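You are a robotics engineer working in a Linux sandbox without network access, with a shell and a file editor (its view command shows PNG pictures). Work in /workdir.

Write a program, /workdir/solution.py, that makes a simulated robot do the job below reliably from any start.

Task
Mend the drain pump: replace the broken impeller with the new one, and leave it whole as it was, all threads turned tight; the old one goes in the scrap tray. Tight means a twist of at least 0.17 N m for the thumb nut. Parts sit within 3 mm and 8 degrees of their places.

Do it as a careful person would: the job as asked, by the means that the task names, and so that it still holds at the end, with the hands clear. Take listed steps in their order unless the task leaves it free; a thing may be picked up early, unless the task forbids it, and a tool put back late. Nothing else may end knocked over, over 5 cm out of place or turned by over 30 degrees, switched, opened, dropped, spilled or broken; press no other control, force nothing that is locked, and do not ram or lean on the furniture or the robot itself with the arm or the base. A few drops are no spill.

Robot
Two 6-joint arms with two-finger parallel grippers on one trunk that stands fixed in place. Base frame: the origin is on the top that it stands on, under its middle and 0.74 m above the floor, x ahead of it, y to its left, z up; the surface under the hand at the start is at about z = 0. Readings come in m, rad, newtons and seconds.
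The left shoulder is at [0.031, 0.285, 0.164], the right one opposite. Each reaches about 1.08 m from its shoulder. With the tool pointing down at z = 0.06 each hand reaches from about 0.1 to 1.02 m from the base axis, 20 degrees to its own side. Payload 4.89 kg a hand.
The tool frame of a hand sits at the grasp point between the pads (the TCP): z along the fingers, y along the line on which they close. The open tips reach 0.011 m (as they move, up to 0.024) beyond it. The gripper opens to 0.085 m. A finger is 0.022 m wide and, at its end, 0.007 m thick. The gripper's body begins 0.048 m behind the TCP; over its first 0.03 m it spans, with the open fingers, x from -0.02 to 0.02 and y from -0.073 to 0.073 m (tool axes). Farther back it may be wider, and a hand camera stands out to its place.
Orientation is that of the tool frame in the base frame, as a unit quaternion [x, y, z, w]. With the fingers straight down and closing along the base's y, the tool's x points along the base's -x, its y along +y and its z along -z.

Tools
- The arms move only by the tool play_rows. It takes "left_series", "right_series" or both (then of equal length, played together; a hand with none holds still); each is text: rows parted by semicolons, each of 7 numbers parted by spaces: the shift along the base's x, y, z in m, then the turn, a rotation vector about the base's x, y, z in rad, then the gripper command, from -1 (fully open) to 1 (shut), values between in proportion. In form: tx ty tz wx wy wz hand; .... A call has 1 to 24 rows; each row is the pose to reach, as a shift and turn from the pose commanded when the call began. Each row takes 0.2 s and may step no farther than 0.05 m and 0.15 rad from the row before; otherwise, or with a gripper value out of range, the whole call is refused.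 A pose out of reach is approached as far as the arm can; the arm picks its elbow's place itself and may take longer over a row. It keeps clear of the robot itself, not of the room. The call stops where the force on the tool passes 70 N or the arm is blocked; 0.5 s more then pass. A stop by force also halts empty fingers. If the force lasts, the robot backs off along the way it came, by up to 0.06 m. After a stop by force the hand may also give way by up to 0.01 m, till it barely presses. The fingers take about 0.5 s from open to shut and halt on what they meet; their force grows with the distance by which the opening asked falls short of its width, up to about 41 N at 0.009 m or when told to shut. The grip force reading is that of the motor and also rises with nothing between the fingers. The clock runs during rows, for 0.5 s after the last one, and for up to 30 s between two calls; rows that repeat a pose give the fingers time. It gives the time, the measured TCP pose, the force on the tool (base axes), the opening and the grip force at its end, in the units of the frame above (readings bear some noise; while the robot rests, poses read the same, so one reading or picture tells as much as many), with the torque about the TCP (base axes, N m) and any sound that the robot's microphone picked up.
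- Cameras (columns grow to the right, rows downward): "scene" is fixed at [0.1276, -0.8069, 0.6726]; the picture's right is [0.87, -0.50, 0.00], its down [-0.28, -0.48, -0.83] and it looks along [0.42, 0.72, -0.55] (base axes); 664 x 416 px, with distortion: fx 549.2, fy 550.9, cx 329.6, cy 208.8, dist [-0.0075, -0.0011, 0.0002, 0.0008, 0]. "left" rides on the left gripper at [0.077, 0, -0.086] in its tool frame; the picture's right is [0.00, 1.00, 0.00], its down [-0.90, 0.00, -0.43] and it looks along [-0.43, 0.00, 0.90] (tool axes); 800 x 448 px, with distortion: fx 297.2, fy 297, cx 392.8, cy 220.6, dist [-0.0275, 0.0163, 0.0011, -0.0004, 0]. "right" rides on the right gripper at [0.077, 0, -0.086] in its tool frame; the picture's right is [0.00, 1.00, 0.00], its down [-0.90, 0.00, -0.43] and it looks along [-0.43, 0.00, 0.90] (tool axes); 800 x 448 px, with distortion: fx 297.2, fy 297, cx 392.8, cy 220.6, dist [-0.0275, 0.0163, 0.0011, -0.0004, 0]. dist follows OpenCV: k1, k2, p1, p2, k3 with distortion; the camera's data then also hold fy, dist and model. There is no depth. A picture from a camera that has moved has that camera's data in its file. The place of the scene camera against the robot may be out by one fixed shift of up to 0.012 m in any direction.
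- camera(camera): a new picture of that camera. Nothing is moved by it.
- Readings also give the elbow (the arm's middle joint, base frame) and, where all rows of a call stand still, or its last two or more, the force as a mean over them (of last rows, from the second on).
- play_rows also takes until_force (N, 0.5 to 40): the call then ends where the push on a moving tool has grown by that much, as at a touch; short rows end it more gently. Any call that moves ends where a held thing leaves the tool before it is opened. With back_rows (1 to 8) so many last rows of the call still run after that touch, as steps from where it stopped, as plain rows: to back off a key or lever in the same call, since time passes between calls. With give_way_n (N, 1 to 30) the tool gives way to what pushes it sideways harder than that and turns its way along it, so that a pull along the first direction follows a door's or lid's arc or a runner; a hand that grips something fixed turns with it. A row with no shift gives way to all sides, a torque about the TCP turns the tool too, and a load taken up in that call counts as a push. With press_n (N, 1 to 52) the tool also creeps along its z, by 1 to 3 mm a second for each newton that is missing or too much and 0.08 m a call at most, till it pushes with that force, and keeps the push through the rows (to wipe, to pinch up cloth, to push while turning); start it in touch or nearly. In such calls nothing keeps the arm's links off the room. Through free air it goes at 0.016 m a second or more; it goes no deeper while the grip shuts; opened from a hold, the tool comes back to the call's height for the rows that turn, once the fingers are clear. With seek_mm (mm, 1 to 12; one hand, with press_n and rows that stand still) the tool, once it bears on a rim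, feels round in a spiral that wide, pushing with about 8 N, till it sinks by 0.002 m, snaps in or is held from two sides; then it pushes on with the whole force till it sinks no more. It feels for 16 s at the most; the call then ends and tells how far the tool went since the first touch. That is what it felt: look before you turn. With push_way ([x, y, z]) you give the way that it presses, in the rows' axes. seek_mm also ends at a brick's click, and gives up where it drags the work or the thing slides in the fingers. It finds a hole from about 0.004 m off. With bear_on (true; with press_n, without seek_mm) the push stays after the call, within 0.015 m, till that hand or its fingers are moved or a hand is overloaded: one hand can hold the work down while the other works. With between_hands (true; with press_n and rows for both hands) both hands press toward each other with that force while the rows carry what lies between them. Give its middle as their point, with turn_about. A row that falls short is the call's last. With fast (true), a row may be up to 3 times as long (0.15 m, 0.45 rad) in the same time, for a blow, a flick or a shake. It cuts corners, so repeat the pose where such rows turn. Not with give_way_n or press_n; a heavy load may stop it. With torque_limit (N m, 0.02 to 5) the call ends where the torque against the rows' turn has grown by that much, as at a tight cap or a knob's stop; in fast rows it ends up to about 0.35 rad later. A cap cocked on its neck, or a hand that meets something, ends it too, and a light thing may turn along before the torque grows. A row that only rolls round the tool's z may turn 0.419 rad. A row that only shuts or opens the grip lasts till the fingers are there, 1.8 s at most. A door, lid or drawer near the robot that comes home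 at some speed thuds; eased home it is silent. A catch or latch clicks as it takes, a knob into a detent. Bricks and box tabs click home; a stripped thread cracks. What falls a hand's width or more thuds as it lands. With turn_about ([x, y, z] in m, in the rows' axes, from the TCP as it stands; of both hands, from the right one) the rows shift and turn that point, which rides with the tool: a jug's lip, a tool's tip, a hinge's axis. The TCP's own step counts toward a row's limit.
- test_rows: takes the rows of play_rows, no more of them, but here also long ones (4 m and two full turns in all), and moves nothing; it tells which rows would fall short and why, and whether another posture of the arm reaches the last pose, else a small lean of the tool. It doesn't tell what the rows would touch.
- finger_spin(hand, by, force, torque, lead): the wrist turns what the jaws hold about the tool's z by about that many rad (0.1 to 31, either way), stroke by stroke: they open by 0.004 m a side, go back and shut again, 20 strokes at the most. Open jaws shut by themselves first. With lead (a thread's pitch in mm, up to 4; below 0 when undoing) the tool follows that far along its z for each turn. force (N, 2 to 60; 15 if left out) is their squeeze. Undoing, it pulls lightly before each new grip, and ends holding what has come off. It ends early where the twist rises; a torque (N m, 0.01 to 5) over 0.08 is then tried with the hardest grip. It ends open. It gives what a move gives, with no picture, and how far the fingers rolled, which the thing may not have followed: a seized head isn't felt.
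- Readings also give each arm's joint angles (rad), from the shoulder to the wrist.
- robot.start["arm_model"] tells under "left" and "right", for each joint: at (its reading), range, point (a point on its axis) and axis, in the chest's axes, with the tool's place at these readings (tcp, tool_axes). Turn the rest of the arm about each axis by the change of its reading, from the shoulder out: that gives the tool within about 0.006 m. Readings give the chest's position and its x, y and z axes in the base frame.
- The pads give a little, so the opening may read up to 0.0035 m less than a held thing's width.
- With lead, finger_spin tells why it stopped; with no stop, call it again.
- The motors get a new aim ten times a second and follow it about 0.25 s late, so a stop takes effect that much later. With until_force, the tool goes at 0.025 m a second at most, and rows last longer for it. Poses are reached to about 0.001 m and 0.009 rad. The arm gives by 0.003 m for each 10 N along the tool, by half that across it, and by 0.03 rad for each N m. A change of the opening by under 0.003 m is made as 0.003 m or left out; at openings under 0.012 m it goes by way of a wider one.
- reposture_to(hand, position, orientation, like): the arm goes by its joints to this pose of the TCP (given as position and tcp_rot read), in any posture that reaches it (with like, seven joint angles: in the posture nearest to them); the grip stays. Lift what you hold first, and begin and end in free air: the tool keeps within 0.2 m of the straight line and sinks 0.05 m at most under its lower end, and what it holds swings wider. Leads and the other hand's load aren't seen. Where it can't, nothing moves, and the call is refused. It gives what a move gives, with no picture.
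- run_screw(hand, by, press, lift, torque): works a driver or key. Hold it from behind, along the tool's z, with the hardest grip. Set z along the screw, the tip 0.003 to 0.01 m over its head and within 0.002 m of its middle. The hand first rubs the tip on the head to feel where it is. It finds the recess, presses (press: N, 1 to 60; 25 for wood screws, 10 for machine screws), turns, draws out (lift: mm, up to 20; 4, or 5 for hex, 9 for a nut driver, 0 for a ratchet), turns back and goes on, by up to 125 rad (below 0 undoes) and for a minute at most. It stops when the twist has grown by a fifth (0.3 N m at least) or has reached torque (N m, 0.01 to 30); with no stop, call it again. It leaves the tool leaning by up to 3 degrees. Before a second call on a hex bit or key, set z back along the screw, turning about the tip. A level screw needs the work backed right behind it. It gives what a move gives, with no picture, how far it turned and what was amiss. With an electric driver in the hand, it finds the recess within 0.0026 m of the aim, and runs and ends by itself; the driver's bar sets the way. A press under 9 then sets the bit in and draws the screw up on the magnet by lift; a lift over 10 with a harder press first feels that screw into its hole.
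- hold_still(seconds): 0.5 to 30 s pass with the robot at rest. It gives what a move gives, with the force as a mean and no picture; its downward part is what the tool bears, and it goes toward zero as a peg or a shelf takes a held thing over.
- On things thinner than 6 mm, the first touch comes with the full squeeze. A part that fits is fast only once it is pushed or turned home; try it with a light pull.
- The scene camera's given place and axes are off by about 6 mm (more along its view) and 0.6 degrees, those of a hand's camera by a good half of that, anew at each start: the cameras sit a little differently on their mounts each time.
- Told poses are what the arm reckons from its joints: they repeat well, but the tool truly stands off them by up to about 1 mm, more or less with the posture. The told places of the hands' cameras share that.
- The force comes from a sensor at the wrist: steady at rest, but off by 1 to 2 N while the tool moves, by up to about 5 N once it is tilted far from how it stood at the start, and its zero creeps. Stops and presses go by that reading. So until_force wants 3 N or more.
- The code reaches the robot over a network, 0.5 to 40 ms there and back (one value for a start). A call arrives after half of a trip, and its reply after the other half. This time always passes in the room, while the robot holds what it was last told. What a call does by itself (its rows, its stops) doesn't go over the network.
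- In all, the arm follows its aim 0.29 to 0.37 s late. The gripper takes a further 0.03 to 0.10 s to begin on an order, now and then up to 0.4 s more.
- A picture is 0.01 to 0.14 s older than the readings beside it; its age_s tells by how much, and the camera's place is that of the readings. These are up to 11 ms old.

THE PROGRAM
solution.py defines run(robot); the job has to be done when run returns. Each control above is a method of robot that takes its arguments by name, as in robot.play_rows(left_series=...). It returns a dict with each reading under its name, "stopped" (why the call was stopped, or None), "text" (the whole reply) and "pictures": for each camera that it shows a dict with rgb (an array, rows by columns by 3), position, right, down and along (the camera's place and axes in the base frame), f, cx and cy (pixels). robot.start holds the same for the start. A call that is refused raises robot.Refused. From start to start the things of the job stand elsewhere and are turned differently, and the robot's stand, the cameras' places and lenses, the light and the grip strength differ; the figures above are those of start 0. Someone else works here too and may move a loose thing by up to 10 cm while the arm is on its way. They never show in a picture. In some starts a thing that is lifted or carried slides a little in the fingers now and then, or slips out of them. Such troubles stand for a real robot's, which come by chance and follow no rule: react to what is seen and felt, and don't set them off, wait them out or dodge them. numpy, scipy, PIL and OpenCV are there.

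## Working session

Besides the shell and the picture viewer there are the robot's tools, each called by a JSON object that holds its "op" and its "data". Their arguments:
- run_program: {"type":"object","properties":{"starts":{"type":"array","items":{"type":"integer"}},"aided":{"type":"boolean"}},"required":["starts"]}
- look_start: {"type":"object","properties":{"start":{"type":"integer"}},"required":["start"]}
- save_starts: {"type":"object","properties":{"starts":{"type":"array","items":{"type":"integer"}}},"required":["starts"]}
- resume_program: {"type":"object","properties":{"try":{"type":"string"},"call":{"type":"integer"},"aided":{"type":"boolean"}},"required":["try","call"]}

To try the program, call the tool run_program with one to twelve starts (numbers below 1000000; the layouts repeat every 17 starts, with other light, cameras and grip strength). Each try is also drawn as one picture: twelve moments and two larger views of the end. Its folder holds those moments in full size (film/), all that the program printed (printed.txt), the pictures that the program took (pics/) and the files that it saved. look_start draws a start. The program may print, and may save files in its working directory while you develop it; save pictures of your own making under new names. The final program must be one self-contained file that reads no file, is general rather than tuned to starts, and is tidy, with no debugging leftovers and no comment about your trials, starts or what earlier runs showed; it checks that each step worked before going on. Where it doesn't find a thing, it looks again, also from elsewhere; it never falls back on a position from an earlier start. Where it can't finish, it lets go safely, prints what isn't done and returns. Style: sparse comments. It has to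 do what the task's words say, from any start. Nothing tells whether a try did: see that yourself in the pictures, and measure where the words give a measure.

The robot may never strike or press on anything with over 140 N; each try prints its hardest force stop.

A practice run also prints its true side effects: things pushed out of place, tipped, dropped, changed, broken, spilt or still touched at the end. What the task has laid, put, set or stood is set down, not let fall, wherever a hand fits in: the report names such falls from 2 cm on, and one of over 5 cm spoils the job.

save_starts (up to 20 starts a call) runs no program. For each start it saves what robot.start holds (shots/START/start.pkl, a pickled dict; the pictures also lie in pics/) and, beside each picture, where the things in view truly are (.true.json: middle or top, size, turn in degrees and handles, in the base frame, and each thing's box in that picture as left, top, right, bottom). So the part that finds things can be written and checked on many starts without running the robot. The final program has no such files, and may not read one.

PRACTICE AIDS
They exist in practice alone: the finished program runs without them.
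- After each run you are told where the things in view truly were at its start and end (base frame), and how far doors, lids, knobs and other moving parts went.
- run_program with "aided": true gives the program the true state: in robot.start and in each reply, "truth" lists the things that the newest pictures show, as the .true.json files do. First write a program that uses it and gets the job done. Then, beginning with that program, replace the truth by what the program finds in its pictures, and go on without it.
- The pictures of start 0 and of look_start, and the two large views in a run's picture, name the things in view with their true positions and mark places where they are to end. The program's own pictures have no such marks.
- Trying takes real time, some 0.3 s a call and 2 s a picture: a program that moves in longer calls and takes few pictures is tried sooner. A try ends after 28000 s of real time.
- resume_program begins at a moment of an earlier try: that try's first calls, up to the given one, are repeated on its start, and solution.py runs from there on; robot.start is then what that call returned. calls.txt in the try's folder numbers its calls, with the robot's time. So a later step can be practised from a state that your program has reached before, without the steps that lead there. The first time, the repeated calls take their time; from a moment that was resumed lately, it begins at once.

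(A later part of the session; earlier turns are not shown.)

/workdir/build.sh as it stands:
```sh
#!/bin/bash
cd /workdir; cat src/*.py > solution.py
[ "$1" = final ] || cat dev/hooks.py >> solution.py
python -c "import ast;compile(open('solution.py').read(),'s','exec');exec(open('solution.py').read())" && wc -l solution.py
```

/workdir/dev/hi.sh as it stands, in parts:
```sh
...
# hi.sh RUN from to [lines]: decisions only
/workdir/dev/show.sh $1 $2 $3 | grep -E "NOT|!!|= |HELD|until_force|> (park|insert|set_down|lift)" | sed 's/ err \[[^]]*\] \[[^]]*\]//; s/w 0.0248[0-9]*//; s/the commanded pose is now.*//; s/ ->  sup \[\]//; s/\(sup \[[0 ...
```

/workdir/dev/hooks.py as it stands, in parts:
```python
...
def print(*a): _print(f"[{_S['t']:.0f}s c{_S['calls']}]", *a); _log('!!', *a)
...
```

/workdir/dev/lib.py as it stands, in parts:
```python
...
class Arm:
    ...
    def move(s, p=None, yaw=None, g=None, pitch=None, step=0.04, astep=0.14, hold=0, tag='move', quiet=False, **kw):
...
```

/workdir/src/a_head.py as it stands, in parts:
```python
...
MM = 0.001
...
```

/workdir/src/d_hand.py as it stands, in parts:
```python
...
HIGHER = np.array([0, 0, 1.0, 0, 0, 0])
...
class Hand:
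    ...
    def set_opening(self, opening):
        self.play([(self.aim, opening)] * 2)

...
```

```bash
cd /workdir; S() { grep -E "^\[[0-9]+s c($2)\]" runs/$1/log.txt | sed 's/^\[[0-9]*s /[/; s/  */ /g; s/the commanded pose.*//' | cut -c1-220; echo; }; S 041_start9 "9[5-9]|10[0-2]"; S 041_start14 "28[7-9]|29[0-4]"; S 041_start5 "10[2-9]|11[0-1]"; S 041_start12 "9[5-9]|10[0-2]"
```

```text
[c95] LOOK v015
[c95] = hold left thumb nut -> sup [] in hand [-0.4 0.7 27.5] [-0.2 0.2 -0.2]
[c95] > lift left thumb nut
[c95] !! INJECT slip left thumb nut 1 [0.4 0.7 17.1]
[c96] ~r n=4 {'until_force': 6.5} to [393.5 -13.1 153.4] [0.0 0.0 0.0] err [-0.0 -0.0 -0.7] [-0.2 -0.2 0.5] F[0.5 -0.3 -0.2] Mz -0.01 gap 24.4 
[c97] ~r n=3 to [393.5 -13.1 153.4] [0.0 0.0 0.0] err [-0.0 -0.0 -0.7] [-0.2 -0.2 0.5] F[0.3 0.0 -0.1] Mz 0.0 gap 32.8 
[c98] ~r n=2 to [393.5 -13.1 153.4] [0.0 0.0 0.0] err [-0.1 0.1 1.1] [-0.2 -0.2 0.5] F[-0.8 -0.9 6.1] Mz -0.01 gap 0.0 
[c99] ~r n=2 to [393.5 -13.1 153.4] [0.0 0.0 0.0] err [-0.0 0.1 1.1] [-0.2 -0.2 0.5] F[-0.3 -1.0 6.0] Mz -0.01 gap 0.0 
[c99] !! Trying again: the left thumb nut slipped from the fingers.
[c99] > grasp left thumb nut
[c99] > search left thumb nut
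[c100] ~r n=3 to [393.5 -13.1 228.8] [0.0 0.0 0.0] err [-0.3 -0.2 -2.0] [-0.1 -0.3 0.5] F[0.0 -0.3 0.1] Mz -0.01 gap 0.0 NOT stopped in row 3 (right hand): the held thing left the tool; 
[c100] !! Trying again: the hand did not get there.
[c100] > grasp left thumb nut
[c100] > search left thumb nut
[c101] ~r n=2 to [393.2 -13.3 228.8] [-0.1 -0.3 0.5] err [0.1 0.2 0.2] [-0.1 0.1 0.0] F[0.3 0.4 -0.1] Mz -0.01 gap 0.0 
[c102] ~r n=13 to [393.9 47.6 228.8] [0.0 0.0 -90.0] err [0.2 -0.3 -0.2] [0.0 0.2 0.2] F[0.3 0.0 -0.1] Mz 0.0 gap 0.0 

[c287] ~r n=3 to [394.1 -69.9 167.2] [0.1 -0.1 90.4] err [-0.3 -0.4 -0.5] [0.0 0.0 -0.1] F[-0.4 -0.1 -0.5] Mz 0.0 gap 48.0 
[c287] !! INJECT slip clamp plate -1 [-0.3 -0.1 29.4]
[c288] ~r n=4 {'until_force': 5.0} to [394.1 -69.9 159.6] [0.1 -0.1 90.4] err [-0.4 -0.2 -0.2] [0.0 0.0 -0.1] F[0.1 -0.4 0.2] Mz 0.0 gap 48.0 
[c289] ~r n=3 to [394.1 -69.9 159.6] [0.1 -0.1 90.4] err [-0.4 -0.2 -0.2] [0.0 0.0 -0.1] F[-0.1 -0.5 0.5] Mz 0.0 gap 56.0 
[c290] ~r n=2 to [394.1 -69.9 159.6] [0.1 -0.1 90.4] err [-0.2 -0.1 1.2] [0.0 0.0 -0.1] F[-0.9 -0.7 4.3] Mz -0.02 gap 0.0 
[c291] ~r n=2 to [394.1 -69.9 159.6] [0.1 -0.1 90.4] err [-0.2 -0.1 1.2] [0.0 0.0 -0.1] F[-0.9 -0.6 4.7] Mz -0.01 gap 0.0 
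[c291] !! Trying again: the clamp plate slipped from the fingers.
[c291] > grasp clamp plate
[c291] > search clamp plate
[c292] ~r n=3 to [394.1 -69.9 229.4] [0.1 -0.1 90.4] err [-0.3 -0.3 -1.9] [0.0 0.0 -0.1] F[-0.6 -0.5 -0.3] Mz -0.01 gap 0.0 NOT stopped in row 3 (right hand): the held thing left the tool; 
[c292] !! Trying again: the hand did not get there.
[c292] > grasp clamp plate
[c292] > search clamp plate
[c293] ~r n=2 to [393.8 -70.2 229.4] [0.1 -0.1 90.3] err [0.0 0.1 0.2] [0.0 0.0 0.0] F[-0.4 -0.5 -0.5] Mz -0.01 gap 0.0 
[c294] ~r n=21 to [393.3 -17.5 229.4] [0.0 -0.0 -67.5] err [-0.0 -0.2 -0.3] [0.0 -0.2 -0.1] F[-0.5 -0.8 0.1] Mz -0.01 gap 0.0 

[c102] LOOK v018
[c102] = hold clamp plate -> sup [] in hand [1.1 -0.4 23.6] [0.1 -0.3 90.2]
[c102] > lift clamp plate
[c102] !! INJECT slip clamp plate 1 [0.6 0.0 21.7]
[c103] ~r n=8 {'until_force': 6.5} to [394.7 -69.3 149.9] [0.0 0.0 90.7] err [-0.5 0.1 0.4] [0.2 0.1 0.2] F[-0.1 0.9 -0.6] Mz -0.02 gap 48.0 
[c104] ~r n=3 to [394.7 -69.3 149.9] [0.0 0.0 90.7] err [-0.5 0.1 0.3] [0.2 0.1 0.2] F[0.0 0.7 -0.4] Mz -0.01 gap 56.4 
[c105] ~r n=2 to [394.7 -69.3 149.9] [0.0 0.0 90.7] err [-0.4 0.1 0.5] [0.1 0.1 0.2] F[0.1 0.8 0.3] Mz -0.01 gap 32.0 
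[c106] ~r n=2 to [394.7 -69.3 149.9] [0.0 0.0 90.7] err [-0.4 0.1 0.5] [0.1 0.1 0.2] F[-0.1 0.9 -0.3] Mz -0.01 gap 32.0 
[c107] ~r n=21 {'until_force': 5.0} to [394.7 -69.3 87.0] [0.0 0.0 90.7] err [-0.4 0.2 63.4] [0.1 0.1 0.2] F[0.3 0.8 0.7] Mz -0.02 gap 32.0 NOT stopped in row 3 (right hand): the force on the tool changed by as much as w
[c108] ~r n=2 to [394.3 -69.1 150.4] [0.1 0.1 91.0] err [0.0 0.0 -0.1] [0.0 0.0 0.0] F[0.3 0.8 -0.2] Mz -0.01 gap 59.5 
[c108] !! Trying again: the clamp plate slipped from the fingers.
[c108] > grasp clamp plate
[c108] > search clamp plate
[c109] ~r n=3 to [394.3 -69.1 228.6] [0.1 0.1 91.0] err [0.0 0.1 -0.1] [0.0 0.0 0.0] F[0.1 0.5 -0.7] Mz -0.01 gap 59.5 
[c110] ~r n=21 to [394.6 -17.6 228.6] [0.0 0.0 -67.4] err [0.8 -0.4 -0.3] [-0.2 -0.1 0.2] F[-0.1 0.3 -0.1] Mz 0.0 gap 59.5 
[c111] ~r n=4 to [394.7 -10.3 228.6] [0.0 0.0 -90.0] err [0.3 -0.0 -0.3] [-0.2 -0.2 0.2] F[-0.5 0.7 0.2] Mz -0.01 gap 59.5 

[c95] LOOK v015
[c95] = hold left thumb nut -> sup [] in hand [0.7 -0.5 28.3] [0.3 0.2 -0.6]
[c95] > lift left thumb nut
[c95] !! INJECT slip left thumb nut 1 [-0.7 -0.5 17.1]
[c96] ~r n=4 {'until_force': 6.5} to [393.7 -14.9 155.5] [0.0 0.0 0.0] err [1.0 -0.2 -0.7] [0.3 -0.2 0.0] F[-0.3 0.4 0.3] Mz -0.02 gap 24.1 
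[c97] ~r n=3 to [393.7 -14.9 155.5] [0.0 0.0 0.0] err [1.0 -0.3 -0.7] [0.3 -0.2 0.0] F[-0.2 0.7 0.3] Mz -0.02 gap 33.1 
[c98] ~r n=2 to [393.7 -14.9 155.5] [0.0 0.0 0.0] err [0.4 -0.2 0.2] [0.3 -0.2 0.0] F[0.3 0.1 2.0] Mz -0.01 gap 0.0 
[c99] ~r n=2 to [393.7 -14.9 155.5] [0.0 0.0 0.0] err [0.4 -0.2 0.2] [0.3 -0.2 0.0] F[0.1 0.3 2.4] Mz -0.01 gap 0.0 
[c99] !! Trying again: the left thumb nut slipped from the fingers.
[c99] > grasp left thumb nut
[c99] > search left thumb nut
[c100] ~r n=3 to [393.7 -14.9 230.1] [0.0 0.0 0.0] err [-0.1 -0.5 -0.0] [0.3 -0.2 0.0] F[-0.3 0.0 0.5] Mz -0.01 gap 0.0 
[c101] ~r n=13 to [393.5 44.6 230.1] [0.0 0.0 -90.0] err [0.4 -0.7 -0.2] [0.4 -0.1 0.0] F[0.7 -0.5 0.5] Mz 0.01 gap 0.0 
[c102] LOOK v016
```

```bash
cd /workdir; ./build.sh final; cp solution.py /tmp/solution_final3.py; cp solution.py dev/final3.py; md5sum solution.py; awk 'length>120' solution.py | wc -l; grep -n "INJECT\|pickle\|open(" solution.py
```

```text
1555 solution.py
c418ebe5db62343ac604ee6d742b0456  solution.py
0
```

{"op": "run_program", "data": {"starts": [148,149,150,151,152,153,154,155,156,157,158,159]}}

```text
start 148: the program ran to its end; ended at 796 s after 437 calls; force stops 0; side effects: none; picture: runs/042_start148/film.png
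truly, at the start (base frame, m): pump housing middle [0.376, -0.07, 0.104], turned -90.0 degrees; clamp plate middle [0.394, -0.07, 0.111], turned -90.0 degrees; new impeller middle [0.415, 0.182, 0.022], turned -102.0 degrees; thumb nut middle [0.394, -0.014, 0.117], turned -90.0 degrees; thumb nut middle [0.394, -0.126, 0.117], turned -90.0 degrees; scrap tray top [0.438, -0.208, 0.013], turned -168.0 degrees; pump leaflet middle [0.632, -0.047, 0.133], turned -90.0 degrees; scrap tray middle [0.438, -0.208, 0.022], turned -168.0 degrees; pump motor middle [0.391, -0.07, 0.066], turned -90.0 degrees
truly, at the end (base frame, m): pump housing middle [0.375, -0.071, 0.104], turned -90.0 degrees; clamp plate middle [0.392, -0.071, 0.111], turned -90.0 degrees; new impeller middle [0.393, -0.07, 0.086], turned 90.0 degrees; thumb nut middle [0.393, -0.014, 0.117], turned 67.0 degrees; thumb nut middle [0.393, -0.126, 0.117], turned 98.0 degrees; broken impeller middle [0.439, -0.21, 0.026], turned -91.0 degrees; scrap tray top [0.438, -0.208, 0.013], turned -168.0 degrees; pump motor middle [0.39, -0.07, 0.066], turned -90.0 degrees; pump board middle [0.364, -0.07, 0.009], turned -90.0 degrees; pump leaflet middle [0.632, -0.047, 0.133], turned -90.0 degrees; scrap tray middle [0.438, -0.208, 0.022], turned -168.0 degrees
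The pump is mended.

start 149: the program ran to its end; ended at 796 s after 434 calls; force stops 0; side effects: none; picture: runs/042_start149/film.png
truly, at the start (base frame, m): pump housing middle [0.376, -0.12, 0.104], turned -90.0 degrees; clamp plate middle [0.394, -0.12, 0.111], turned -90.0 degrees; new impeller middle [0.361, 0.019, 0.022], turned -136.0 degrees; thumb nut middle [0.394, -0.064, 0.117], turned -90.0 degrees; thumb nut middle [0.394, -0.176, 0.117], turned -90.0 degrees; scrap tray top [0.434, -0.34, 0.013], turned -90.0 degrees; scrap tray middle [0.434, -0.34, 0.022], turned -90.0 degrees; pump leaflet middle [0.632, -0.12, 0.133], turned -90.0 degrees; pump motor middle [0.391, -0.12, 0.066], turned -90.0 degrees; teal t-shirt middle [0.195, -0.637, 0.032], its own corners (two of the hem, then the upper outer ends) [[0.199, -0.716, 0.001], [0.191, -0.644, 0.001], [0.293, -0.588, 0.001], [0.118, -0.692, 0.001]], the middle of its top edge [0.217, -0.553, 0.005], 21% lying open
truly, at the end (base frame, m): pump housing middle [0.377, -0.119, 0.104], turned -90.0 degrees; clamp plate middle [0.394, -0.119, 0.111], turned -90.0 degrees; new impeller middle [0.395, -0.119, 0.086], turned 0.0 degrees; thumb nut middle [0.396, -0.063, 0.117], turned 63.0 degrees; thumb nut middle [0.395, -0.175, 0.117], turned 98.0 degrees; broken impeller middle [0.432, -0.339, 0.026], turned 180.0 degrees; scrap tray top [0.435, -0.339, 0.013], turned -90.0 degrees; pump motor middle [0.392, -0.119, 0.066], turned -90.0 degrees; pump board middle [0.365, -0.119, 0.009], turned -90.0 degrees; pump leaflet middle [0.632, -0.12, 0.133], turned -90.0 degrees; scrap tray middle [0.435, -0.339, 0.022], turned -90.0 degrees
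The pump is mended.

start 150: the program ran to its end; ended at 777 s after 442 calls; force stops 0; side effects: none; picture: runs/042_start150/film.png
truly, at the start (base frame, m): pump housing middle [0.376, -0.07, 0.104], turned -90.0 degrees; clamp plate middle [0.394, -0.07, 0.111], turned -90.0 degrees; new impeller middle [0.343, 0.045, 0.022], turned -155.0 degrees; thumb nut middle [0.394, -0.014, 0.117], turned -90.0 degrees; thumb nut middle [0.394, -0.126, 0.117], turned -90.0 degrees; scrap tray top [0.434, -0.29, 0.013], turned -90.0 degrees; pump leaflet middle [0.632, -0.07, 0.133], turned -90.0 degrees; scrap tray middle [0.434, -0.29, 0.022], turned -90.0 degrees; pump motor middle [0.391, -0.07, 0.066], turned -90.0 degrees; pump board middle [0.364, -0.07, 0.009], turned -90.0 degrees
truly, at the end (base frame, m): pump housing middle [0.375, -0.071, 0.104], turned -92.0 degrees; clamp plate middle [0.394, -0.07, 0.111], turned -91.0 degrees; new impeller middle [0.395, -0.07, 0.086], turned -91.0 degrees; thumb nut middle [0.396, -0.014, 0.117], turned 55.0 degrees; thumb nut middle [0.394, -0.126, 0.117], turned 90.0 degrees; broken impeller middle [0.43, -0.289, 0.026], turned 179.0 degrees; scrap tray top [0.435, -0.29, 0.013], turned -90.0 degrees; pump motor middle [0.392, -0.07, 0.066], turned -91.0 degrees; pump board middle [0.365, -0.07, 0.009], turned -90.0 degrees; pump leaflet middle [0.632, -0.07, 0.133], turned -90.0 degrees; scrap tray middle [0.435, -0.29, 0.022], turned -90.0 degrees
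The pump is mended.

start 151: the program ran to its end; ended at 814 s after 446 calls; force stops 0; side effects: none; picture: runs/042_start151/film.png
truly, at the start (base frame, m): pump housing middle [0.376, -0.07, 0.104], turned -90.0 degrees; clamp plate middle [0.394, -0.07, 0.111], turned -90.0 degrees; new impeller middle [0.381, 0.109, 0.022], turned 104.0 degrees; thumb nut middle [0.394, -0.014, 0.117], turned -90.0 degrees; thumb nut middle [0.394, -0.126, 0.117], turned -90.0 degrees; scrap tray top [0.388, -0.218, 0.013], turned -100.0 degrees; pump leaflet middle [0.632, -0.07, 0.133], turned -90.0 degrees; scrap tray middle [0.388, -0.218, 0.022], turned -100.0 degrees; pump motor middle [0.391, -0.07, 0.066], turned -90.0 degrees
truly, at the end (base frame, m): pump housing middle [0.375, -0.068, 0.104], turned -89.0 degrees; clamp plate middle [0.393, -0.068, 0.111], turned -90.0 degrees; new impeller middle [0.394, -0.068, 0.086], turned 0.0 degrees; thumb nut middle [0.394, -0.012, 0.117], turned 67.0 degrees; thumb nut middle [0.394, -0.124, 0.117], turned 91.0 degrees; broken impeller middle [0.388, -0.217, 0.026], turned -152.0 degrees; scrap tray top [0.388, -0.216, 0.013], turned -100.0 degrees; pump motor middle [0.391, -0.068, 0.066], turned -90.0 degrees; pump board middle [0.364, -0.068, 0.009], turned -90.0 degrees; pump leaflet middle [0.632, -0.07, 0.133], turned -90.0 degrees; scrap tray middle [0.388, -0.216, 0.022], turned -100.0 degrees
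The pump is mended.

start 152: the program ran to its end; ended at 1338 s after 627 calls; force stops 0; side effects: none; picture: runs/042_start152/film.png
truly, at the start (base frame, m): pump housing middle [0.376, -0.07, 0.104], turned -90.0 degrees; clamp plate middle [0.394, -0.07, 0.111], turned -90.0 degrees; new impeller middle [0.375, 0.152, 0.022], turned -71.0 degrees; thumb nut middle [0.394, -0.014, 0.117], turned -90.0 degrees; thumb nut middle [0.394, -0.126, 0.117], turned -90.0 degrees; scrap tray top [0.434, -0.29, 0.013], turned -90.0 degrees; pump leaflet middle [0.63, -0.051, 0.133], turned -91.0 degrees; scrap tray middle [0.434, -0.29, 0.022], turned -90.0 degrees; pump motor middle [0.391, -0.07, 0.066], turned -90.0 degrees; pump board middle [0.364, -0.07, 0.009], turned -90.0 degrees
truly, at the end (base frame, m): pump housing middle [0.375, -0.068, 0.104], turned -90.0 degrees; clamp plate middle [0.394, -0.069, 0.111], turned -90.0 degrees; new impeller middle [0.395, -0.069, 0.086], turned 180.0 degrees; thumb nut middle [0.395, -0.013, 0.117], turned 75.0 degrees; thumb nut middle [0.395, -0.125, 0.117], turned 62.0 degrees; broken impeller middle [0.431, -0.29, 0.026], turned 180.0 degrees; scrap tray top [0.435, -0.289, 0.013], turned -90.0 degrees; pump motor middle [0.392, -0.069, 0.066], turned -90.0 degrees; pump board middle [0.365, -0.069, 0.009], turned -90.0 degrees; pump leaflet middle [0.63, -0.051, 0.133], turned -91.0 degrees; scrap tray middle [0.435, -0.289, 0.022], turned -90.0 degrees
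Trying again: the right thumb nut slipped from the fingers.
Trying again: the right thumb nut slipped from the fingers.
Trying again: the right thumb nut needs a better grip.
Trying again: the right thumb nut needs a better grip.
The pump is mended.

start 153: the program ran to its end; ended at 799 s after 433 calls; force stops 0; side effects: none; picture: runs/042_start153/film.png
truly, at the start (base frame, m): pump housing middle [0.376, -0.07, 0.104], turned -90.0 degrees; clamp plate middle [0.394, -0.07, 0.111], turned -90.0 degrees; new impeller middle [0.389, 0.116, 0.022], turned -21.0 degrees; thumb nut middle [0.394, -0.014, 0.117], turned -90.0 degrees; thumb nut middle [0.394, -0.126, 0.117], turned -90.0 degrees; scrap tray top [0.434, -0.29, 0.013], turned -90.0 degrees; scrap tray middle [0.434, -0.29, 0.022], turned -90.0 degrees; pump leaflet middle [0.631, -0.095, 0.133], turned -89.0 degrees; pump motor middle [0.391, -0.07, 0.066], turned -90.0 degrees; pump board middle [0.364, -0.07, 0.009], turned -90.0 degrees
truly, at the end (base frame, m): pump housing middle [0.375, -0.07, 0.104], turned -89.0 degrees; clamp plate middle [0.392, -0.071, 0.111], turned -90.0 degrees; new impeller middle [0.393, -0.07, 0.086], turned 180.0 degrees; thumb nut middle [0.393, -0.014, 0.117], turned 76.0 degrees; thumb nut middle [0.393, -0.126, 0.117], turned 98.0 degrees; broken impeller middle [0.431, -0.291, 0.026], turned 179.0 degrees; scrap tray top [0.434, -0.29, 0.013], turned -90.0 degrees; pump motor middle [0.39, -0.07, 0.066], turned -90.0 degrees; pump board middle [0.364, -0.07, 0.009], turned -90.0 degrees; pump leaflet middle [0.631, -0.095, 0.133], turned -89.0 degrees; scrap tray middle [0.434, -0.29, 0.022], turned -90.0 degrees
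The pump is mended.

start 154: the program ran to its end; ended at 775 s after 427 calls; force stops 0; side effects: none; picture: runs/042_start154/film.png
truly, at the start (base frame, m): pump housing middle [0.376, -0.07, 0.104], turned -90.0 degrees; clamp plate middle [0.394, -0.07, 0.111], turned -90.0 degrees; new impeller middle [0.329, 0.071, 0.022], turned 134.0 degrees; thumb nut middle [0.394, -0.014, 0.117], turned -90.0 degrees; thumb nut middle [0.394, -0.126, 0.117], turned -90.0 degrees; scrap tray top [0.434, -0.29, 0.013], turned -90.0 degrees; pump leaflet middle [0.633, -0.082, 0.133], turned -91.0 degrees; scrap tray middle [0.434, -0.29, 0.022], turned -90.0 degrees; pump motor middle [0.391, -0.07, 0.066], turned -90.0 degrees; pump board middle [0.364, -0.07, 0.009], turned -90.0 degrees
truly, at the end (base frame, m): pump housing middle [0.374, -0.071, 0.104], turned -90.0 degrees; clamp plate middle [0.392, -0.072, 0.111], turned -90.0 degrees; new impeller middle [0.393, -0.071, 0.086], turned 0.0 degrees; thumb nut middle [0.393, -0.015, 0.117], turned 64.0 degrees; thumb nut middle [0.393, -0.127, 0.117], turned 94.0 degrees; broken impeller middle [0.431, -0.29, 0.026], turned -180.0 degrees; scrap tray top [0.434, -0.291, 0.013], turned -90.0 degrees; pump motor middle [0.39, -0.071, 0.066], turned -90.0 degrees; pump board middle [0.364, -0.071, 0.009], turned -90.0 degrees; pump leaflet middle [0.633, -0.082, 0.133], turned -91.0 degrees; scrap tray middle [0.434, -0.291, 0.022], turned -90.0 degrees
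The pump is mended.

start 155: the program ran to its end; ended at 993 s after 516 calls; force stops 0; side effects: none; picture: runs/042_start155/film.png
truly, at the start (base frame, m): pump housing middle [0.376, -0.07, 0.104], turned -90.0 degrees; clamp plate middle [0.394, -0.07, 0.111], turned -90.0 degrees; new impeller middle [0.407, 0.197, 0.022], turned 55.0 degrees; thumb nut middle [0.394, -0.014, 0.117], turned -90.0 degrees; thumb nut middle [0.394, -0.126, 0.117], turned -90.0 degrees; scrap tray top [0.396, -0.216, 0.013], turned 173.0 degrees; pump leaflet middle [0.632, -0.101, 0.133], turned -89.0 degrees; scrap tray middle [0.396, -0.216, 0.022], turned 173.0 degrees; pump motor middle [0.391, -0.07, 0.066], turned -90.0 degrees; pump board middle [0.364, -0.07, 0.009], turned -90.0 degrees
truly, at the end (base frame, m): pump housing middle [0.378, -0.068, 0.104], turned -90.0 degrees; clamp plate middle [0.394, -0.069, 0.111], turned -90.0 degrees; new impeller middle [0.395, -0.069, 0.086], turned -90.0 degrees; thumb nut middle [0.395, -0.013, 0.117], turned 75.0 degrees; thumb nut middle [0.395, -0.125, 0.117], turned -113.0 degrees; broken impeller middle [0.397, -0.217, 0.026], turned -91.0 degrees; scrap tray top [0.397, -0.215, 0.013], turned 174.0 degrees; pump motor middle [0.392, -0.069, 0.066], turned -90.0 degrees; pump board middle [0.365, -0.069, 0.009], turned -90.0 degrees; pump leaflet middle [0.632, -0.101, 0.133], turned -89.0 degrees; scrap tray middle [0.397, -0.215, 0.022], turned 174.0 degrees
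Trying again: the right thumb nut could not be turned.
The pump is mended.

start 156: the program ran to its end; ended at 819 s after 445 calls; force stops 0; side effects: none; picture: runs/042_start156/film.png
truly, at the start (base frame, m): pump housing middle [0.376, -0.07, 0.104], turned -90.0 degrees; clamp plate middle [0.394, -0.07, 0.111], turned -90.0 degrees; new impeller middle [0.429, 0.169, 0.022], turned -90.0 degrees; thumb nut middle [0.394, -0.014, 0.117], turned -90.0 degrees; thumb nut middle [0.394, -0.126, 0.117], turned -90.0 degrees; scrap tray top [0.434, -0.29, 0.013], turned -90.0 degrees; pump leaflet middle [0.632, -0.07, 0.133], turned -90.0 degrees; pump motor middle [0.391, -0.07, 0.066], turned -90.0 degrees; scrap tray middle [0.434, -0.29, 0.022], turned -90.0 degrees; pump board middle [0.364, -0.07, 0.009], turned -90.0 degrees
truly, at the end (base frame, m): pump housing middle [0.377, -0.069, 0.104], turned -90.0 degrees; clamp plate middle [0.394, -0.069, 0.111], turned -90.0 degrees; new impeller middle [0.395, -0.069, 0.086], turned 180.0 degrees; thumb nut middle [0.395, -0.013, 0.117], turned 59.0 degrees; thumb nut middle [0.395, -0.125, 0.117], turned 103.0 degrees; broken impeller middle [0.435, -0.29, 0.026], turned 180.0 degrees; scrap tray top [0.435, -0.289, 0.013], turned -90.0 degrees; pump motor middle [0.392, -0.069, 0.066], turned -90.0 degrees; pump board middle [0.365, -0.069, 0.009], turned -90.0 degrees; pump leaflet middle [0.632, -0.07, 0.133], turned -90.0 degrees; scrap tray middle [0.435, -0.289, 0.022], turned -90.0 degrees
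The pump is mended.

start 157: the program ran to its end; ended at 792 s after 436 calls; force stops 0; side effects: none; picture: runs/042_start157/film.png
truly, at the start (base frame, m): pump housing middle [0.376, -0.07, 0.104], turned -90.0 degrees; clamp plate middle [0.394, -0.07, 0.111], turned -90.0 degrees; new impeller middle [0.409, 0.082, 0.022], turned 43.0 degrees; thumb nut middle [0.394, -0.014, 0.117], turned -90.0 degrees; thumb nut middle [0.394, -0.126, 0.117], turned -90.0 degrees; scrap tray top [0.402, -0.206, 0.013], turned -173.0 degrees; pump leaflet middle [0.636, -0.033, 0.133], turned -90.0 degrees; pump motor middle [0.391, -0.07, 0.066], turned -90.0 degrees; pump board middle [0.364, -0.07, 0.009], turned -90.0 degrees; scrap tray middle [0.402, -0.206, 0.022], turned -173.0 degrees
truly, at the end (base frame, m): pump housing middle [0.375, -0.071, 0.104], turned -91.0 degrees; clamp plate middle [0.393, -0.071, 0.111], turned -91.0 degrees; new impeller middle [0.394, -0.07, 0.086], turned -90.0 degrees; thumb nut middle [0.395, -0.014, 0.117], turned 69.0 degrees; thumb nut middle [0.393, -0.126, 0.117], turned 81.0 degrees; broken impeller middle [0.402, -0.207, 0.026], turned -90.0 degrees; scrap tray top [0.402, -0.206, 0.013], turned -173.0 degrees; pump motor middle [0.391, -0.07, 0.066], turned -91.0 degrees; pump board middle [0.364, -0.07, 0.009], turned -90.0 degrees; scrap tray middle [0.402, -0.206, 0.022], turned -173.0 degrees; pump leaflet middle [0.636, -0.033, 0.133], turned -90.0 degrees
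The pump is mended.

start 158: the program ran to its end; ended at 789 s after 429 calls; force stops 0; side effects: none; picture: runs/042_start158/film.png
truly, at the start (base frame, m): pump housing middle [0.376, -0.07, 0.104], turned -90.0 degrees; clamp plate middle [0.394, -0.07, 0.111], turned -90.0 degrees; new impeller middle [0.346, 0.043, 0.022], turned -144.0 degrees; thumb nut middle [0.394, -0.014, 0.117], turned -90.0 degrees; thumb nut middle [0.394, -0.126, 0.117], turned -90.0 degrees; broken impeller middle [0.394, -0.07, 0.086], turned -90.0 degrees; scrap tray top [0.434, -0.29, 0.013], turned -90.0 degrees; scrap tray middle [0.434, -0.29, 0.022], turned -90.0 degrees; pump leaflet middle [0.634, -0.084, 0.133], turned -90.0 degrees; pump motor middle [0.391, -0.07, 0.066], turned -90.0 degrees; pump board middle [0.364, -0.07, 0.009], turned -90.0 degrees
truly, at the end (base frame, m): pump housing middle [0.377, -0.071, 0.104], turned -90.0 degrees; clamp plate middle [0.394, -0.071, 0.111], turned -90.0 degrees; new impeller middle [0.395, -0.07, 0.086], turned -90.0 degrees; thumb nut middle [0.395, -0.014, 0.117], turned 69.0 degrees; thumb nut middle [0.395, -0.126, 0.117], turned 93.0 degrees; broken impeller middle [0.433, -0.291, 0.026], turned 179.0 degrees; scrap tray top [0.435, -0.29, 0.013], turned -90.0 degrees; pump motor middle [0.392, -0.07, 0.066], turned -90.0 degrees; pump board middle [0.365, -0.07, 0.009], turned -90.0 degrees; pump leaflet middle [0.634, -0.084, 0.133], turned -90.0 degrees; scrap tray middle [0.435, -0.29, 0.022], turned -90.0 degrees
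The pump is mended.

start 159: the program ran to its end; ended at 785 s after 433 calls; force stops 0; side effects: none; picture: runs/042_start159/film.png
truly, at the start (base frame, m): pump housing middle [0.376, -0.07, 0.104], turned -90.0 degrees; clamp plate middle [0.394, -0.07, 0.111], turned -90.0 degrees; new impeller middle [0.399, 0.085, 0.022], turned 137.0 degrees; thumb nut middle [0.394, -0.014, 0.117], turned -90.0 degrees; thumb nut middle [0.394, -0.126, 0.117], turned -90.0 degrees; scrap tray top [0.434, -0.29, 0.013], turned -90.0 degrees; pump leaflet middle [0.627, -0.053, 0.133], turned -90.0 degrees; scrap tray middle [0.434, -0.29, 0.022], turned -90.0 degrees; pump motor middle [0.391, -0.07, 0.066], turned -90.0 degrees; pump board middle [0.364, -0.07, 0.009], turned -90.0 degrees
truly, at the end (base frame, m): pump housing middle [0.375, -0.07, 0.104], turned -90.0 degrees; clamp plate middle [0.393, -0.07, 0.111], turned -90.0 degrees; new impeller middle [0.394, -0.07, 0.086], turned 0.0 degrees; thumb nut middle [0.394, -0.014, 0.117], turned 79.0 degrees; thumb nut middle [0.393, -0.126, 0.117], turned 85.0 degrees; broken impeller middle [0.43, -0.29, 0.026], turned -180.0 degrees; scrap tray top [0.434, -0.29, 0.013], turned -90.0 degrees; pump motor middle [0.391, -0.07, 0.066], turned -90.0 degrees; pump board middle [0.364, -0.07, 0.009], turned -90.0 degrees; pump leaflet middle [0.627, -0.053, 0.133], turned -90.0 degrees; scrap tray middle [0.434, -0.29, 0.022], turned -90.0 degrees
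The pump is mended.
```

```bash
cd /workdir; python - <<'E'
L=[l.split() for l in open('runs/042_start155/calls.txt')]
t=[float(l[1]) for l in L]
print(' '.join(f"{l[0]}:{'C' if l[3]=='camera' else round(t[k]-t[k-1],1)}" for k,l in enumerate(L) if 250<=k<330))
E
```

```text
251:1.5 252:2.2 253:1.3 254:1.3 255:1.1 256:C 257:1.4 258:C 259:2.7 260:C 261:1.2 262:1.7 263:1.3 264:3.9 265:1.1 266:3.3 267:1.1 268:1.1 269:1.1 270:1.0 271:1.1 272:2.2 273:1.1 274:1.3 275:4.9 276:3.4 277:4.9 278:3.3 279:5.0 280:3.3 281:4.9 282:3.3 283:4.9 284:3.3 285:4.9 286:3.3 287:1.3 288:1.3 289:3.9 290:C 291:1.2 292:2.8 293:C 294:1.3 295:1.6 296:1.3 297:2.3 298:5.4 299:3.2 300:5.1 301:3.3 302:4.9 303:3.3 304:4.9 305:3.4 306:5.0 307:3.4 308:4.9 309:3.3 310:5.0 311:1.0 312:3.2 313:C 314:1.2 315:1.3 316:1.0 317:1.7 318:2.3 319:5.4 320:3.3 321:4.9 322:1.7 323:3.2 324:C 325:2.3 326:1.1 327:1.3 328:C 329:1.5 330:2.2
```

View /workdir/runs/042_start152/film.png

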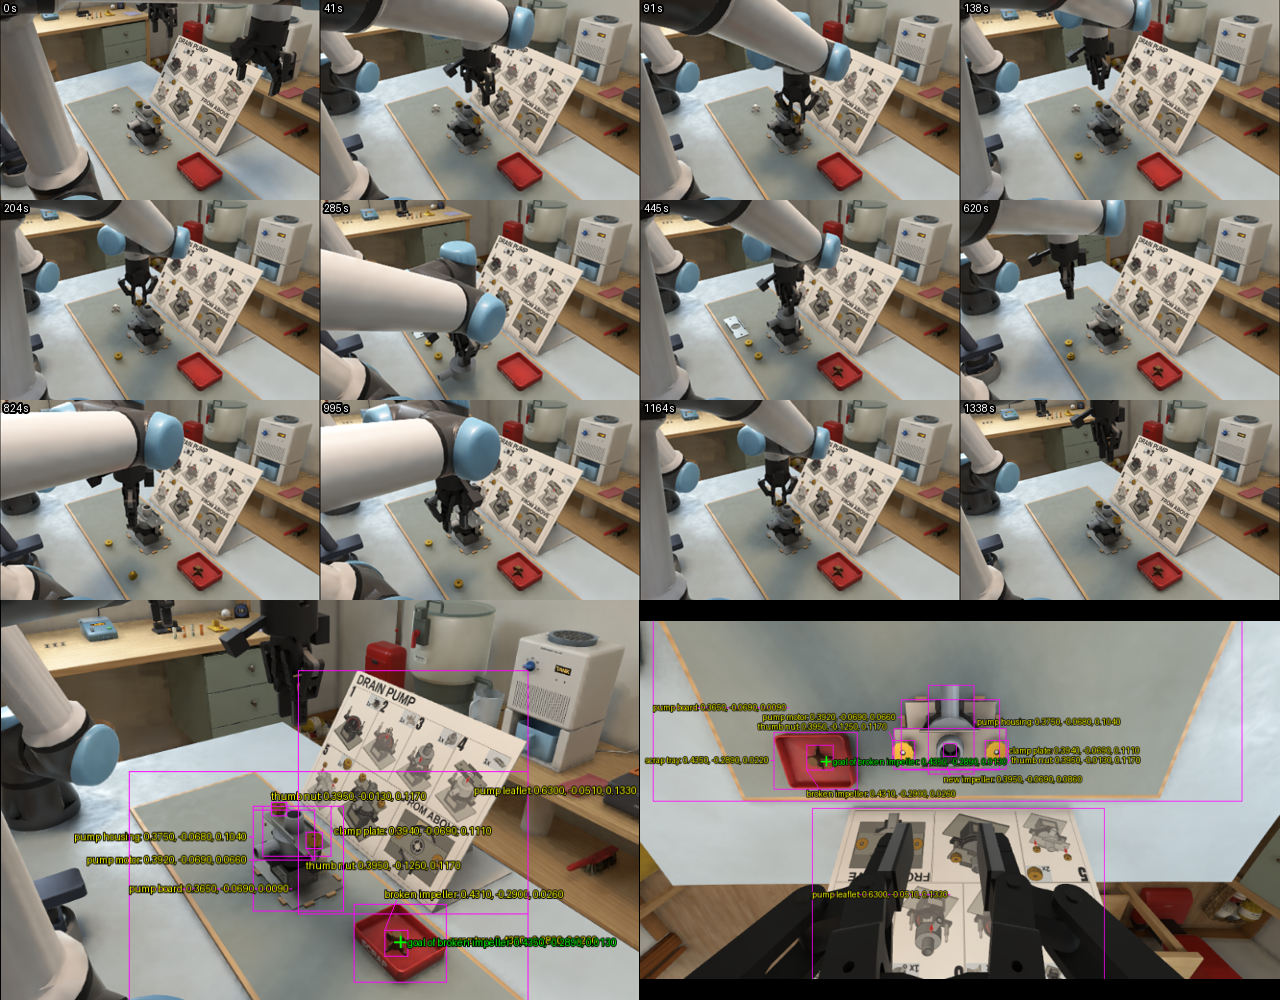

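```bash
cd /workdir; cat > solution.py <<'E'
def run(robot):
    print('\n'.join(l for l in robot.start['text'].split('\n') if not l.startswith(('left', 'chest'))), robot.start['stopped'])
E
```

```text
(no output)
```

{"op": "resume_program", "data": {"try": "042_start155", "call": 287}}

```text
start 155: the program ran to its end; ended at 567 s after 0 calls; force stops 0; side effects: none; picture: runs/043_start155/film.png
truly, at the start (base frame, m): pump housing middle [0.376, -0.07, 0.104], turned -90.0 degrees; clamp plate middle [0.394, -0.07, 0.111], turned -90.0 degrees; new impeller middle [0.407, 0.197, 0.022], turned 55.0 degrees; thumb nut middle [0.394, -0.014, 0.117], turned -90.0 degrees; thumb nut middle [0.394, -0.126, 0.117], turned -90.0 degrees; scrap tray top [0.396, -0.216, 0.013], turned 173.0 degrees; pump leaflet middle [0.632, -0.101, 0.133], turned -89.0 degrees; scrap tray middle [0.396, -0.216, 0.022], turned 173.0 degrees; pump motor middle [0.391, -0.07, 0.066], turned -90.0 degrees; pump board middle [0.364, -0.07, 0.009], turned -90.0 degrees
truly, at the end (base frame, m): pump housing middle [0.378, -0.069, 0.104], turned -90.0 degrees; clamp plate middle [0.395, -0.069, 0.112], turned -89.0 degrees; new impeller middle [0.395, -0.07, 0.086], turned -90.0 degrees; thumb nut middle [0.264, -0.033, 0.017], turned 174.0 degrees; thumb nut middle [0.395, -0.126, 0.117], turned -114.0 degrees; broken impeller middle [0.396, -0.217, 0.026], turned -91.0 degrees; scrap tray top [0.396, -0.216, 0.013], turned 173.0 degrees; pump motor middle [0.392, -0.07, 0.066], turned -90.0 degrees; pump board middle [0.364, -0.07, 0.009], turned -90.0 degrees; scrap tray middle [0.396, -0.216, 0.022], turned 173.0 degrees; pump leaflet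 middle [0.632, -0.101, 0.133], turned -89.0 degrees
time_s: 567.3
right_position: [0.3947, -0.1254, 0.1406]
right_tcp_rot: [0.833, 0.553, 0.002, 0.001]
right_ft_force: [-0.9, -0.4, 1.0]
right_mean force: [-0.65, -0.3, 0.6]
right_moment: [0.08, -0.12, 0.01]
right_finger_gap: 0.0336
right_finger_force: 0.0
right_joint angles: [0.417, -0.021, 0.0, 2.147, 2.131, 1.573, 2.386]
right_elbow: [0.0491, -0.417, 0.5891]
right joints allow a turn about the tool's z of: [0.524, -5.411] None
```

```bash
cd /workdir; ./build.sh final; md5sum solution.py
```

```text
1555 solution.py
c418ebe5db62343ac604ee6d742b0456  solution.py
```

```bash
cd /workdir; cat > solution.py <<'E'
def run(robot):
    s = robot.start
    print(s['time_s'], s['right_position'], s['right_ft_force'], s['right_moment'], s['right_finger_gap'], s['right_finger_force'], s['stopped'])
E
grep -A45 "> fit_nut right" runs/036_start141/log.txt | grep -A40 "> grasp" | tail -8 | cut -c1-200; awk '/> fit_nut right/{f=1} /> fit_nut left/{f=0} f' runs/036_start141/log.txt | grep "~r" | tail -26 | sed 's/^\[[0-9]*s /[/; s/  */ /g' | cut -c1-150
```

```text
[515s c279]  ~r n=2  to [393.4 -123.6 141.4] [0.0 0.0 -125.9] err [1.2 0.3 0.7] [-0.1 0.1 -0.1] F[1.7 -1.5 0.8] Mz 0.01 gap 24.8  
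[519s c280]  ~r n=18  to [393.4 -123.6 141.4] [0.0 0.0 174.2] err [0.2 -1.0 -0.2] [0.1 0.1 -0.1] F[0.2 -2.5 0.4] Mz 0.0 gap 24.8  
[523s c281]  ~r n=13  to [393.4 -123.6 140.6] [0.0 0.0 -126.0] err [0.4 -0.9 -0.4] [-0.2 -0.2 0.1] F[-0.8 -5.2 0.6] Mz 0.03 gap 24.8  
[528s c282]  ~r n=18  to [393.4 -123.6 140.6] [0.0 0.0 174.1] err [0.3 -0.9 -0.3] [0.2 0.1 0.1] F[-0.2 -3.5 0.7] Mz 0.01 gap 24.8  
[531s c283]  ~r n=13  to [393.4 -123.6 139.8] [0.0 0.0 -126.1] err [0.4 -0.7 -0.4] [-0.1 -0.1 0.4] F[-0.5 -4.4 0.8] Mz 0.03 gap 24.8  
[536s c284]  ~r n=18  to [393.4 -123.6 139.8] [0.0 0.0 174.2] err [0.1 -0.9 0.2] [0.5 0.1 0.3] F[-0.6 -4.0 0.6] Mz 0.01 gap 24.8  
[540s c285]  ~r n=13  to [393.4 -123.6 138.9] [0.0 0.0 -126.0] err [0.2 -1.0 0.2] [0.1 0.1 0.1] F[-0.4 -5.0 0.8] Mz 0.03 gap 24.8  
[545s c286]  ~r n=18  to [393.4 -123.6 138.9] [0.0 0.0 174.1] err [0.3 -0.9 -0.1] [0.2 0.2 0.3] F[-0.4 -4.0 0.5] Mz 0.02 gap 24.8  
[c274] ~r n=2 to [393.4 -123.6 143.4] [0.0 0.0 -125.9] err [0.2 -0.6 -1.3] [-0.1 -0.1 -0.1] F[2.5 -2.5 0.4] Mz 0.02 gap 24.8 
[c275] ~r n=2 to [393.4 -123.6 144.4] [0.0 0.0 -125.9] err [0.1 -0.5 -2.1] [-0.1 -0.1 -0.1] F[2.7 -1.6 -1.7] Mz 0.02 gap 24.8 
[c276] ~r n=2 to [393.4 -123.6 145.4] [0.0 0.0 -125.9] err [0.2 -0.3 -2.9] [-0.1 -0.1 -0.1] F[1.3 1.9 -5.5] Mz 0.03 gap 24.8 
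[c277] ~r n=2 to [393.4 -123.6 145.4] [0.0 0.0 -125.9] err [0.4 -1.0 -3.3] [-0.3 0.0 -0.1] F[-0.2 0.5 0.5] Mz 0.02 gap 33.6 
[c278] ~r n=2 to [393.4 -123.6 141.4] [0.0 0.0 -125.9] err [0.7 0.6 0.5] [-0.3 0.0 -0.1] F[-0.3 0.0 0.4] Mz 0.01 gap 33.6 
[c279] ~r n=2 to [393.4 -123.6 141.4] [0.0 0.0 -125.9] err [1.2 0.3 0.7] [-0.1 0.1 -0.1] F[1.7 -1.5 0.8] Mz 0.01 gap 24.8 
[c280] ~r n=18 to [393.4 -123.6 141.4] [0.0 0.0 174.2] err [0.2 -1.0 -0.2] [0.1 0.1 -0.1] F[0.2 -2.5 0.4] Mz 0.0 gap 24.8 
[c281] ~r n=13 to [393.4 -123.6 140.6] [0.0 0.0 -126.0] err [0.4 -0.9 -0.4] [-0.2 -0.2 0.1] F[-0.8 -5.2 0.6] Mz 0.03 gap 24.8 
[c282] ~r n=18 to [393.4 -123.6 140.6] [0.0 0.0 174.1] err [0.3 -0.9 -0.3] [0.2 0.1 0.1] F[-0.2 -3.5 0.7] Mz 0.01 gap 24.8 
[c283] ~r n=13 to [393.4 -123.6 139.8] [0.0 0.0 -126.1] err [0.4 -0.7 -0.4] [-0.1 -0.1 0.4] F[-0.5 -4.4 0.8] Mz 0.03 gap 24.8 
[c284] ~r n=18 to [393.4 -123.6 139.8] [0.0 0.0 174.2] err [0.1 -0.9 0.2] [0.5 0.1 0.3] F[-0.6 -4.0 0.6] Mz 0.01 gap 24.8 
[c285] ~r n=13 to [393.4 -123.6 138.9] [0.0 0.0 -126.0] err [0.2 -1.0 0.2] [0.1 0.1 0.1] F[-0.4 -5.0 0.8] Mz 0.03 gap 24.8 
[c286] ~r n=18 to [393.4 -123.6 138.9] [0.0 0.0 174.1] err [0.3 -0.9 -0.1] [0.2 0.2 0.3] F[-0.4 -4.0 0.5] Mz 0.02 gap 24.8 
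[c287] ~r n=13 to [393.4 -123.6 138.1] [0.0 0.0 -126.1] err [0.2 -0.6 -0.2] [-0.2 -0.2 0.1] F[0.2 -4.4 0.1] Mz 0.03 gap 24.8 
[c288] ~r n=18 to [393.4 -123.6 138.1] [0.0 0.0 174.1] err [0.4 -0.8 -0.1] [0.1 -0.1 0.1] F[-0.1 -4.2 0.3] Mz 0.02 gap 24.8 
[c289] ~r n=13 to [393.4 -123.6 137.3] [0.0 0.0 -126.1] err [0.1 -0.7 -0.1] [-0.2 0.1 0.0] F[2.7 -2.9 0.5] Mz 0.04 gap 24.8 
[c290] ~r n=18 to [393.4 -123.6 137.3] [0.0 0.0 174.0] err [0.2 -1.0 -0.2] [0.1 -0.1 -0.2] F[-0.2 -4.6 0.4] Mz 0.03 gap 24.8 
[c291] ~r n=13 to [393.4 -123.6 136.5] [0.0 0.0 -112.6] err [-0.0 -0.2 0.2] [-0.1 -0.2 -0.1] F[-0.8 -2.7 0.3] Mz 0.01 gap 24.8 
[c292] ~r n=2 to [393.4 -123.6 136.5] [0.0 0.0 -112.6] err [0.5 -0.1 0.2] [-0.1 -0.2 -0.1] F[0.3 0.5 0.3] Mz 0.01 gap 34.4 
[c293] ~r n=3 to [393.4 -123.6 209.0] [0.0 0.0 -112.6] err [0.5 0.1 0.4] [-0.1 -0.1 -0.1] F[0.0 -0.1 -0.4] Mz 0.0 gap 34.4 
[c294] ~r n=17 to [262.6 -29.5 209.0] [0.0 0.0 10.0] err [-0.1 0.5 -0.3] [-0.3 0.1 -0.1] F[0.4 0.1 0.1] Mz 0.01 gap 34.4 
[c296] ~r n=16 {'until_force': 10} to [263.0 -28.9 60.3] [0.0 0.0 10.0] err [-0.1 0.2 0.0] [-0.2 0.1 -0.2] F[-0.2 0.2 0.6] Mz 0.02 gap 34.4 
[c298] ~r n=2 to [264.0 -28.8 52.3] [0.0 0.0 10.0] err [0.4 -0.4 0.4] [0.3 -0.1 0.2] F[-0.2 0.8 0.3] Mz 0.02 gap 34.4 
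[c299] ~r n=5 {'until_force': 6} to [264.0 -28.8 36.4] [0.0 0.0 10.0] err [0.3 -0.5 0.5] [0.3 -0.1 0.2] F[-0.5 0.6 0.7] Mz 0.01 gap 34.4 
[c300] ~r n=2 to [264.0 -28.8 36.4] [0.0 0.0 10.0] err [0.3 -0.5 0.5] [0.3 -0.1 0.2] F[-0.2 0.8 0.5] Mz 0.02 gap 24.0 
[c302] ~r n=3 {'until_force': 6.5} to [264.0 -28.8 40.4] [0.0 0.0 10.0] err [0.1 -0.7 -0.0] [0.3 -0.1 0.2] F[-0.2 0.4 -0.3] Mz 0.0 gap 24.0 
```

{"op": "resume_program", "data": {"try": "042_start155", "call": 286}}

```text
start 155: the program ran to its end; ended at 566 s after 0 calls; force stops 0; side effects: drain pump nut1 is still touched; picture: runs/044_start155/film.png
truly, at the start (base frame, m): pump housing middle [0.376, -0.07, 0.104], turned -90.0 degrees; clamp plate middle [0.394, -0.07, 0.111], turned -90.0 degrees; new impeller middle [0.407, 0.197, 0.022], turned 55.0 degrees; thumb nut middle [0.394, -0.014, 0.117], turned -90.0 degrees; thumb nut middle [0.394, -0.126, 0.117], turned -90.0 degrees; scrap tray top [0.396, -0.216, 0.013], turned 173.0 degrees; pump leaflet middle [0.632, -0.101, 0.133], turned -89.0 degrees; scrap tray middle [0.396, -0.216, 0.022], turned 173.0 degrees; pump motor middle [0.391, -0.07, 0.066], turned -90.0 degrees; pump board middle [0.364, -0.07, 0.009], turned -90.0 degrees
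truly, at the end (base frame, m): pump housing middle [0.378, -0.069, 0.104], turned -90.0 degrees; clamp plate middle [0.395, -0.069, 0.112], turned -89.0 degrees; new impeller middle [0.395, -0.07, 0.086], turned -90.0 degrees; thumb nut middle [0.264, -0.033, 0.017], turned 174.0 degrees; thumb nut middle [0.395, -0.126, 0.117], turned -114.0 degrees; broken impeller middle [0.396, -0.217, 0.026], turned -91.0 degrees; scrap tray top [0.396, -0.216, 0.013], turned 173.0 degrees; pump motor middle [0.392, -0.07, 0.066], turned -90.0 degrees; pump board middle [0.364, -0.07, 0.009], turned -90.0 degrees; scrap tray middle [0.396, -0.216, 0.022], turned 173.0 degrees; pump leaflet middle [0.632, -0.101, 0.133], turned -89.0 degrees
566.0 [0.3947, -0.1255, 0.1405] [-0.2, 0.0, 0.7] [0.05, -0.08, 0.03] 0.0248 40.7 None
```

```bash
cd /workdir; ./build.sh final; md5sum solution.py
```

```text
1555 solution.py
c418ebe5db62343ac604ee6d742b0456  solution.py
```

```bash
cd /workdir; ./build.sh final; cat >> solution.py <<'E'

def run(robot):
    h = Hand(robot, 'right'); h.opening = 0.0
    def show(n):
        s = h.reply; print(n, s['time_s'], s['right_position'], s['right_ft_force'], s['right_finger_gap'], s['stopped'], [l for l in s['text'].split('\n') if not l.startswith(('left', 'chest', 'right', 'time'))])
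    show('start')
    h.set_opening(0.034); show('open')
    h.move(h.aim - 5 * MM * HIGHER); show('down 5')
    h.set_opening(0.034); show('still')
    h.set_opening(0.034); show('still')
E
```

```text
1555 solution.py
```

{"op": "resume_program", "data": {"try": "042_start155", "call": 271}}

```text
start 155: the program ran to its end; ended at 517 s after 4 calls; force stops 0; side effects: none; picture: runs/045_start155/film.png
truly, at the start (base frame, m): pump housing middle [0.376, -0.07, 0.104], turned -90.0 degrees; clamp plate middle [0.394, -0.07, 0.111], turned -90.0 degrees; new impeller middle [0.407, 0.197, 0.022], turned 55.0 degrees; thumb nut middle [0.394, -0.014, 0.117], turned -90.0 degrees; thumb nut middle [0.394, -0.126, 0.117], turned -90.0 degrees; scrap tray top [0.396, -0.216, 0.013], turned 173.0 degrees; pump leaflet middle [0.632, -0.101, 0.133], turned -89.0 degrees; scrap tray middle [0.396, -0.216, 0.022], turned 173.0 degrees; pump motor middle [0.391, -0.07, 0.066], turned -90.0 degrees; pump board middle [0.364, -0.07, 0.009], turned -90.0 degrees
truly, at the end (base frame, m): pump housing middle [0.377, -0.07, 0.104], turned -90.0 degrees; clamp plate middle [0.395, -0.07, 0.112], turned -90.0 degrees; new impeller middle [0.394, -0.07, 0.086], turned -90.0 degrees; thumb nut middle [0.264, -0.033, 0.017], turned 174.0 degrees; thumb nut middle [0.394, -0.126, 0.122], turned -127.0 degrees; broken impeller middle [0.396, -0.218, 0.026], turned -91.0 degrees; scrap tray top [0.396, -0.216, 0.013], turned 173.0 degrees; pump motor middle [0.391, -0.07, 0.066], turned -90.0 degrees; pump board middle [0.364, -0.07, 0.009], turned -90.0 degrees; scrap tray middle [0.396, -0.216, 0.022], turned 173.0 degrees; pump leaflet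 middle [0.632, -0.101, 0.133], turned -89.0 degrees
start 512.0 [0.3953, -0.1249, 0.1422] [-0.5, 3.5, -5.1] 0.0248 None []
open 514.2 [0.3952, -0.1253, 0.1418] [-0.6, -0.3, 0.1] 0.0343 None []
down 5 515.3 [0.3952, -0.1253, 0.1418] [-0.5, -0.1, 0.2] 0.0343 None []
still 516.4 [0.3952, -0.1253, 0.1418] [-0.6, -0.6, 0.2] 0.0343 None []
still 517.5 [0.3952, -0.1253, 0.1418] [-0.4, -0.3, 0.1] 0.0343 None []
```

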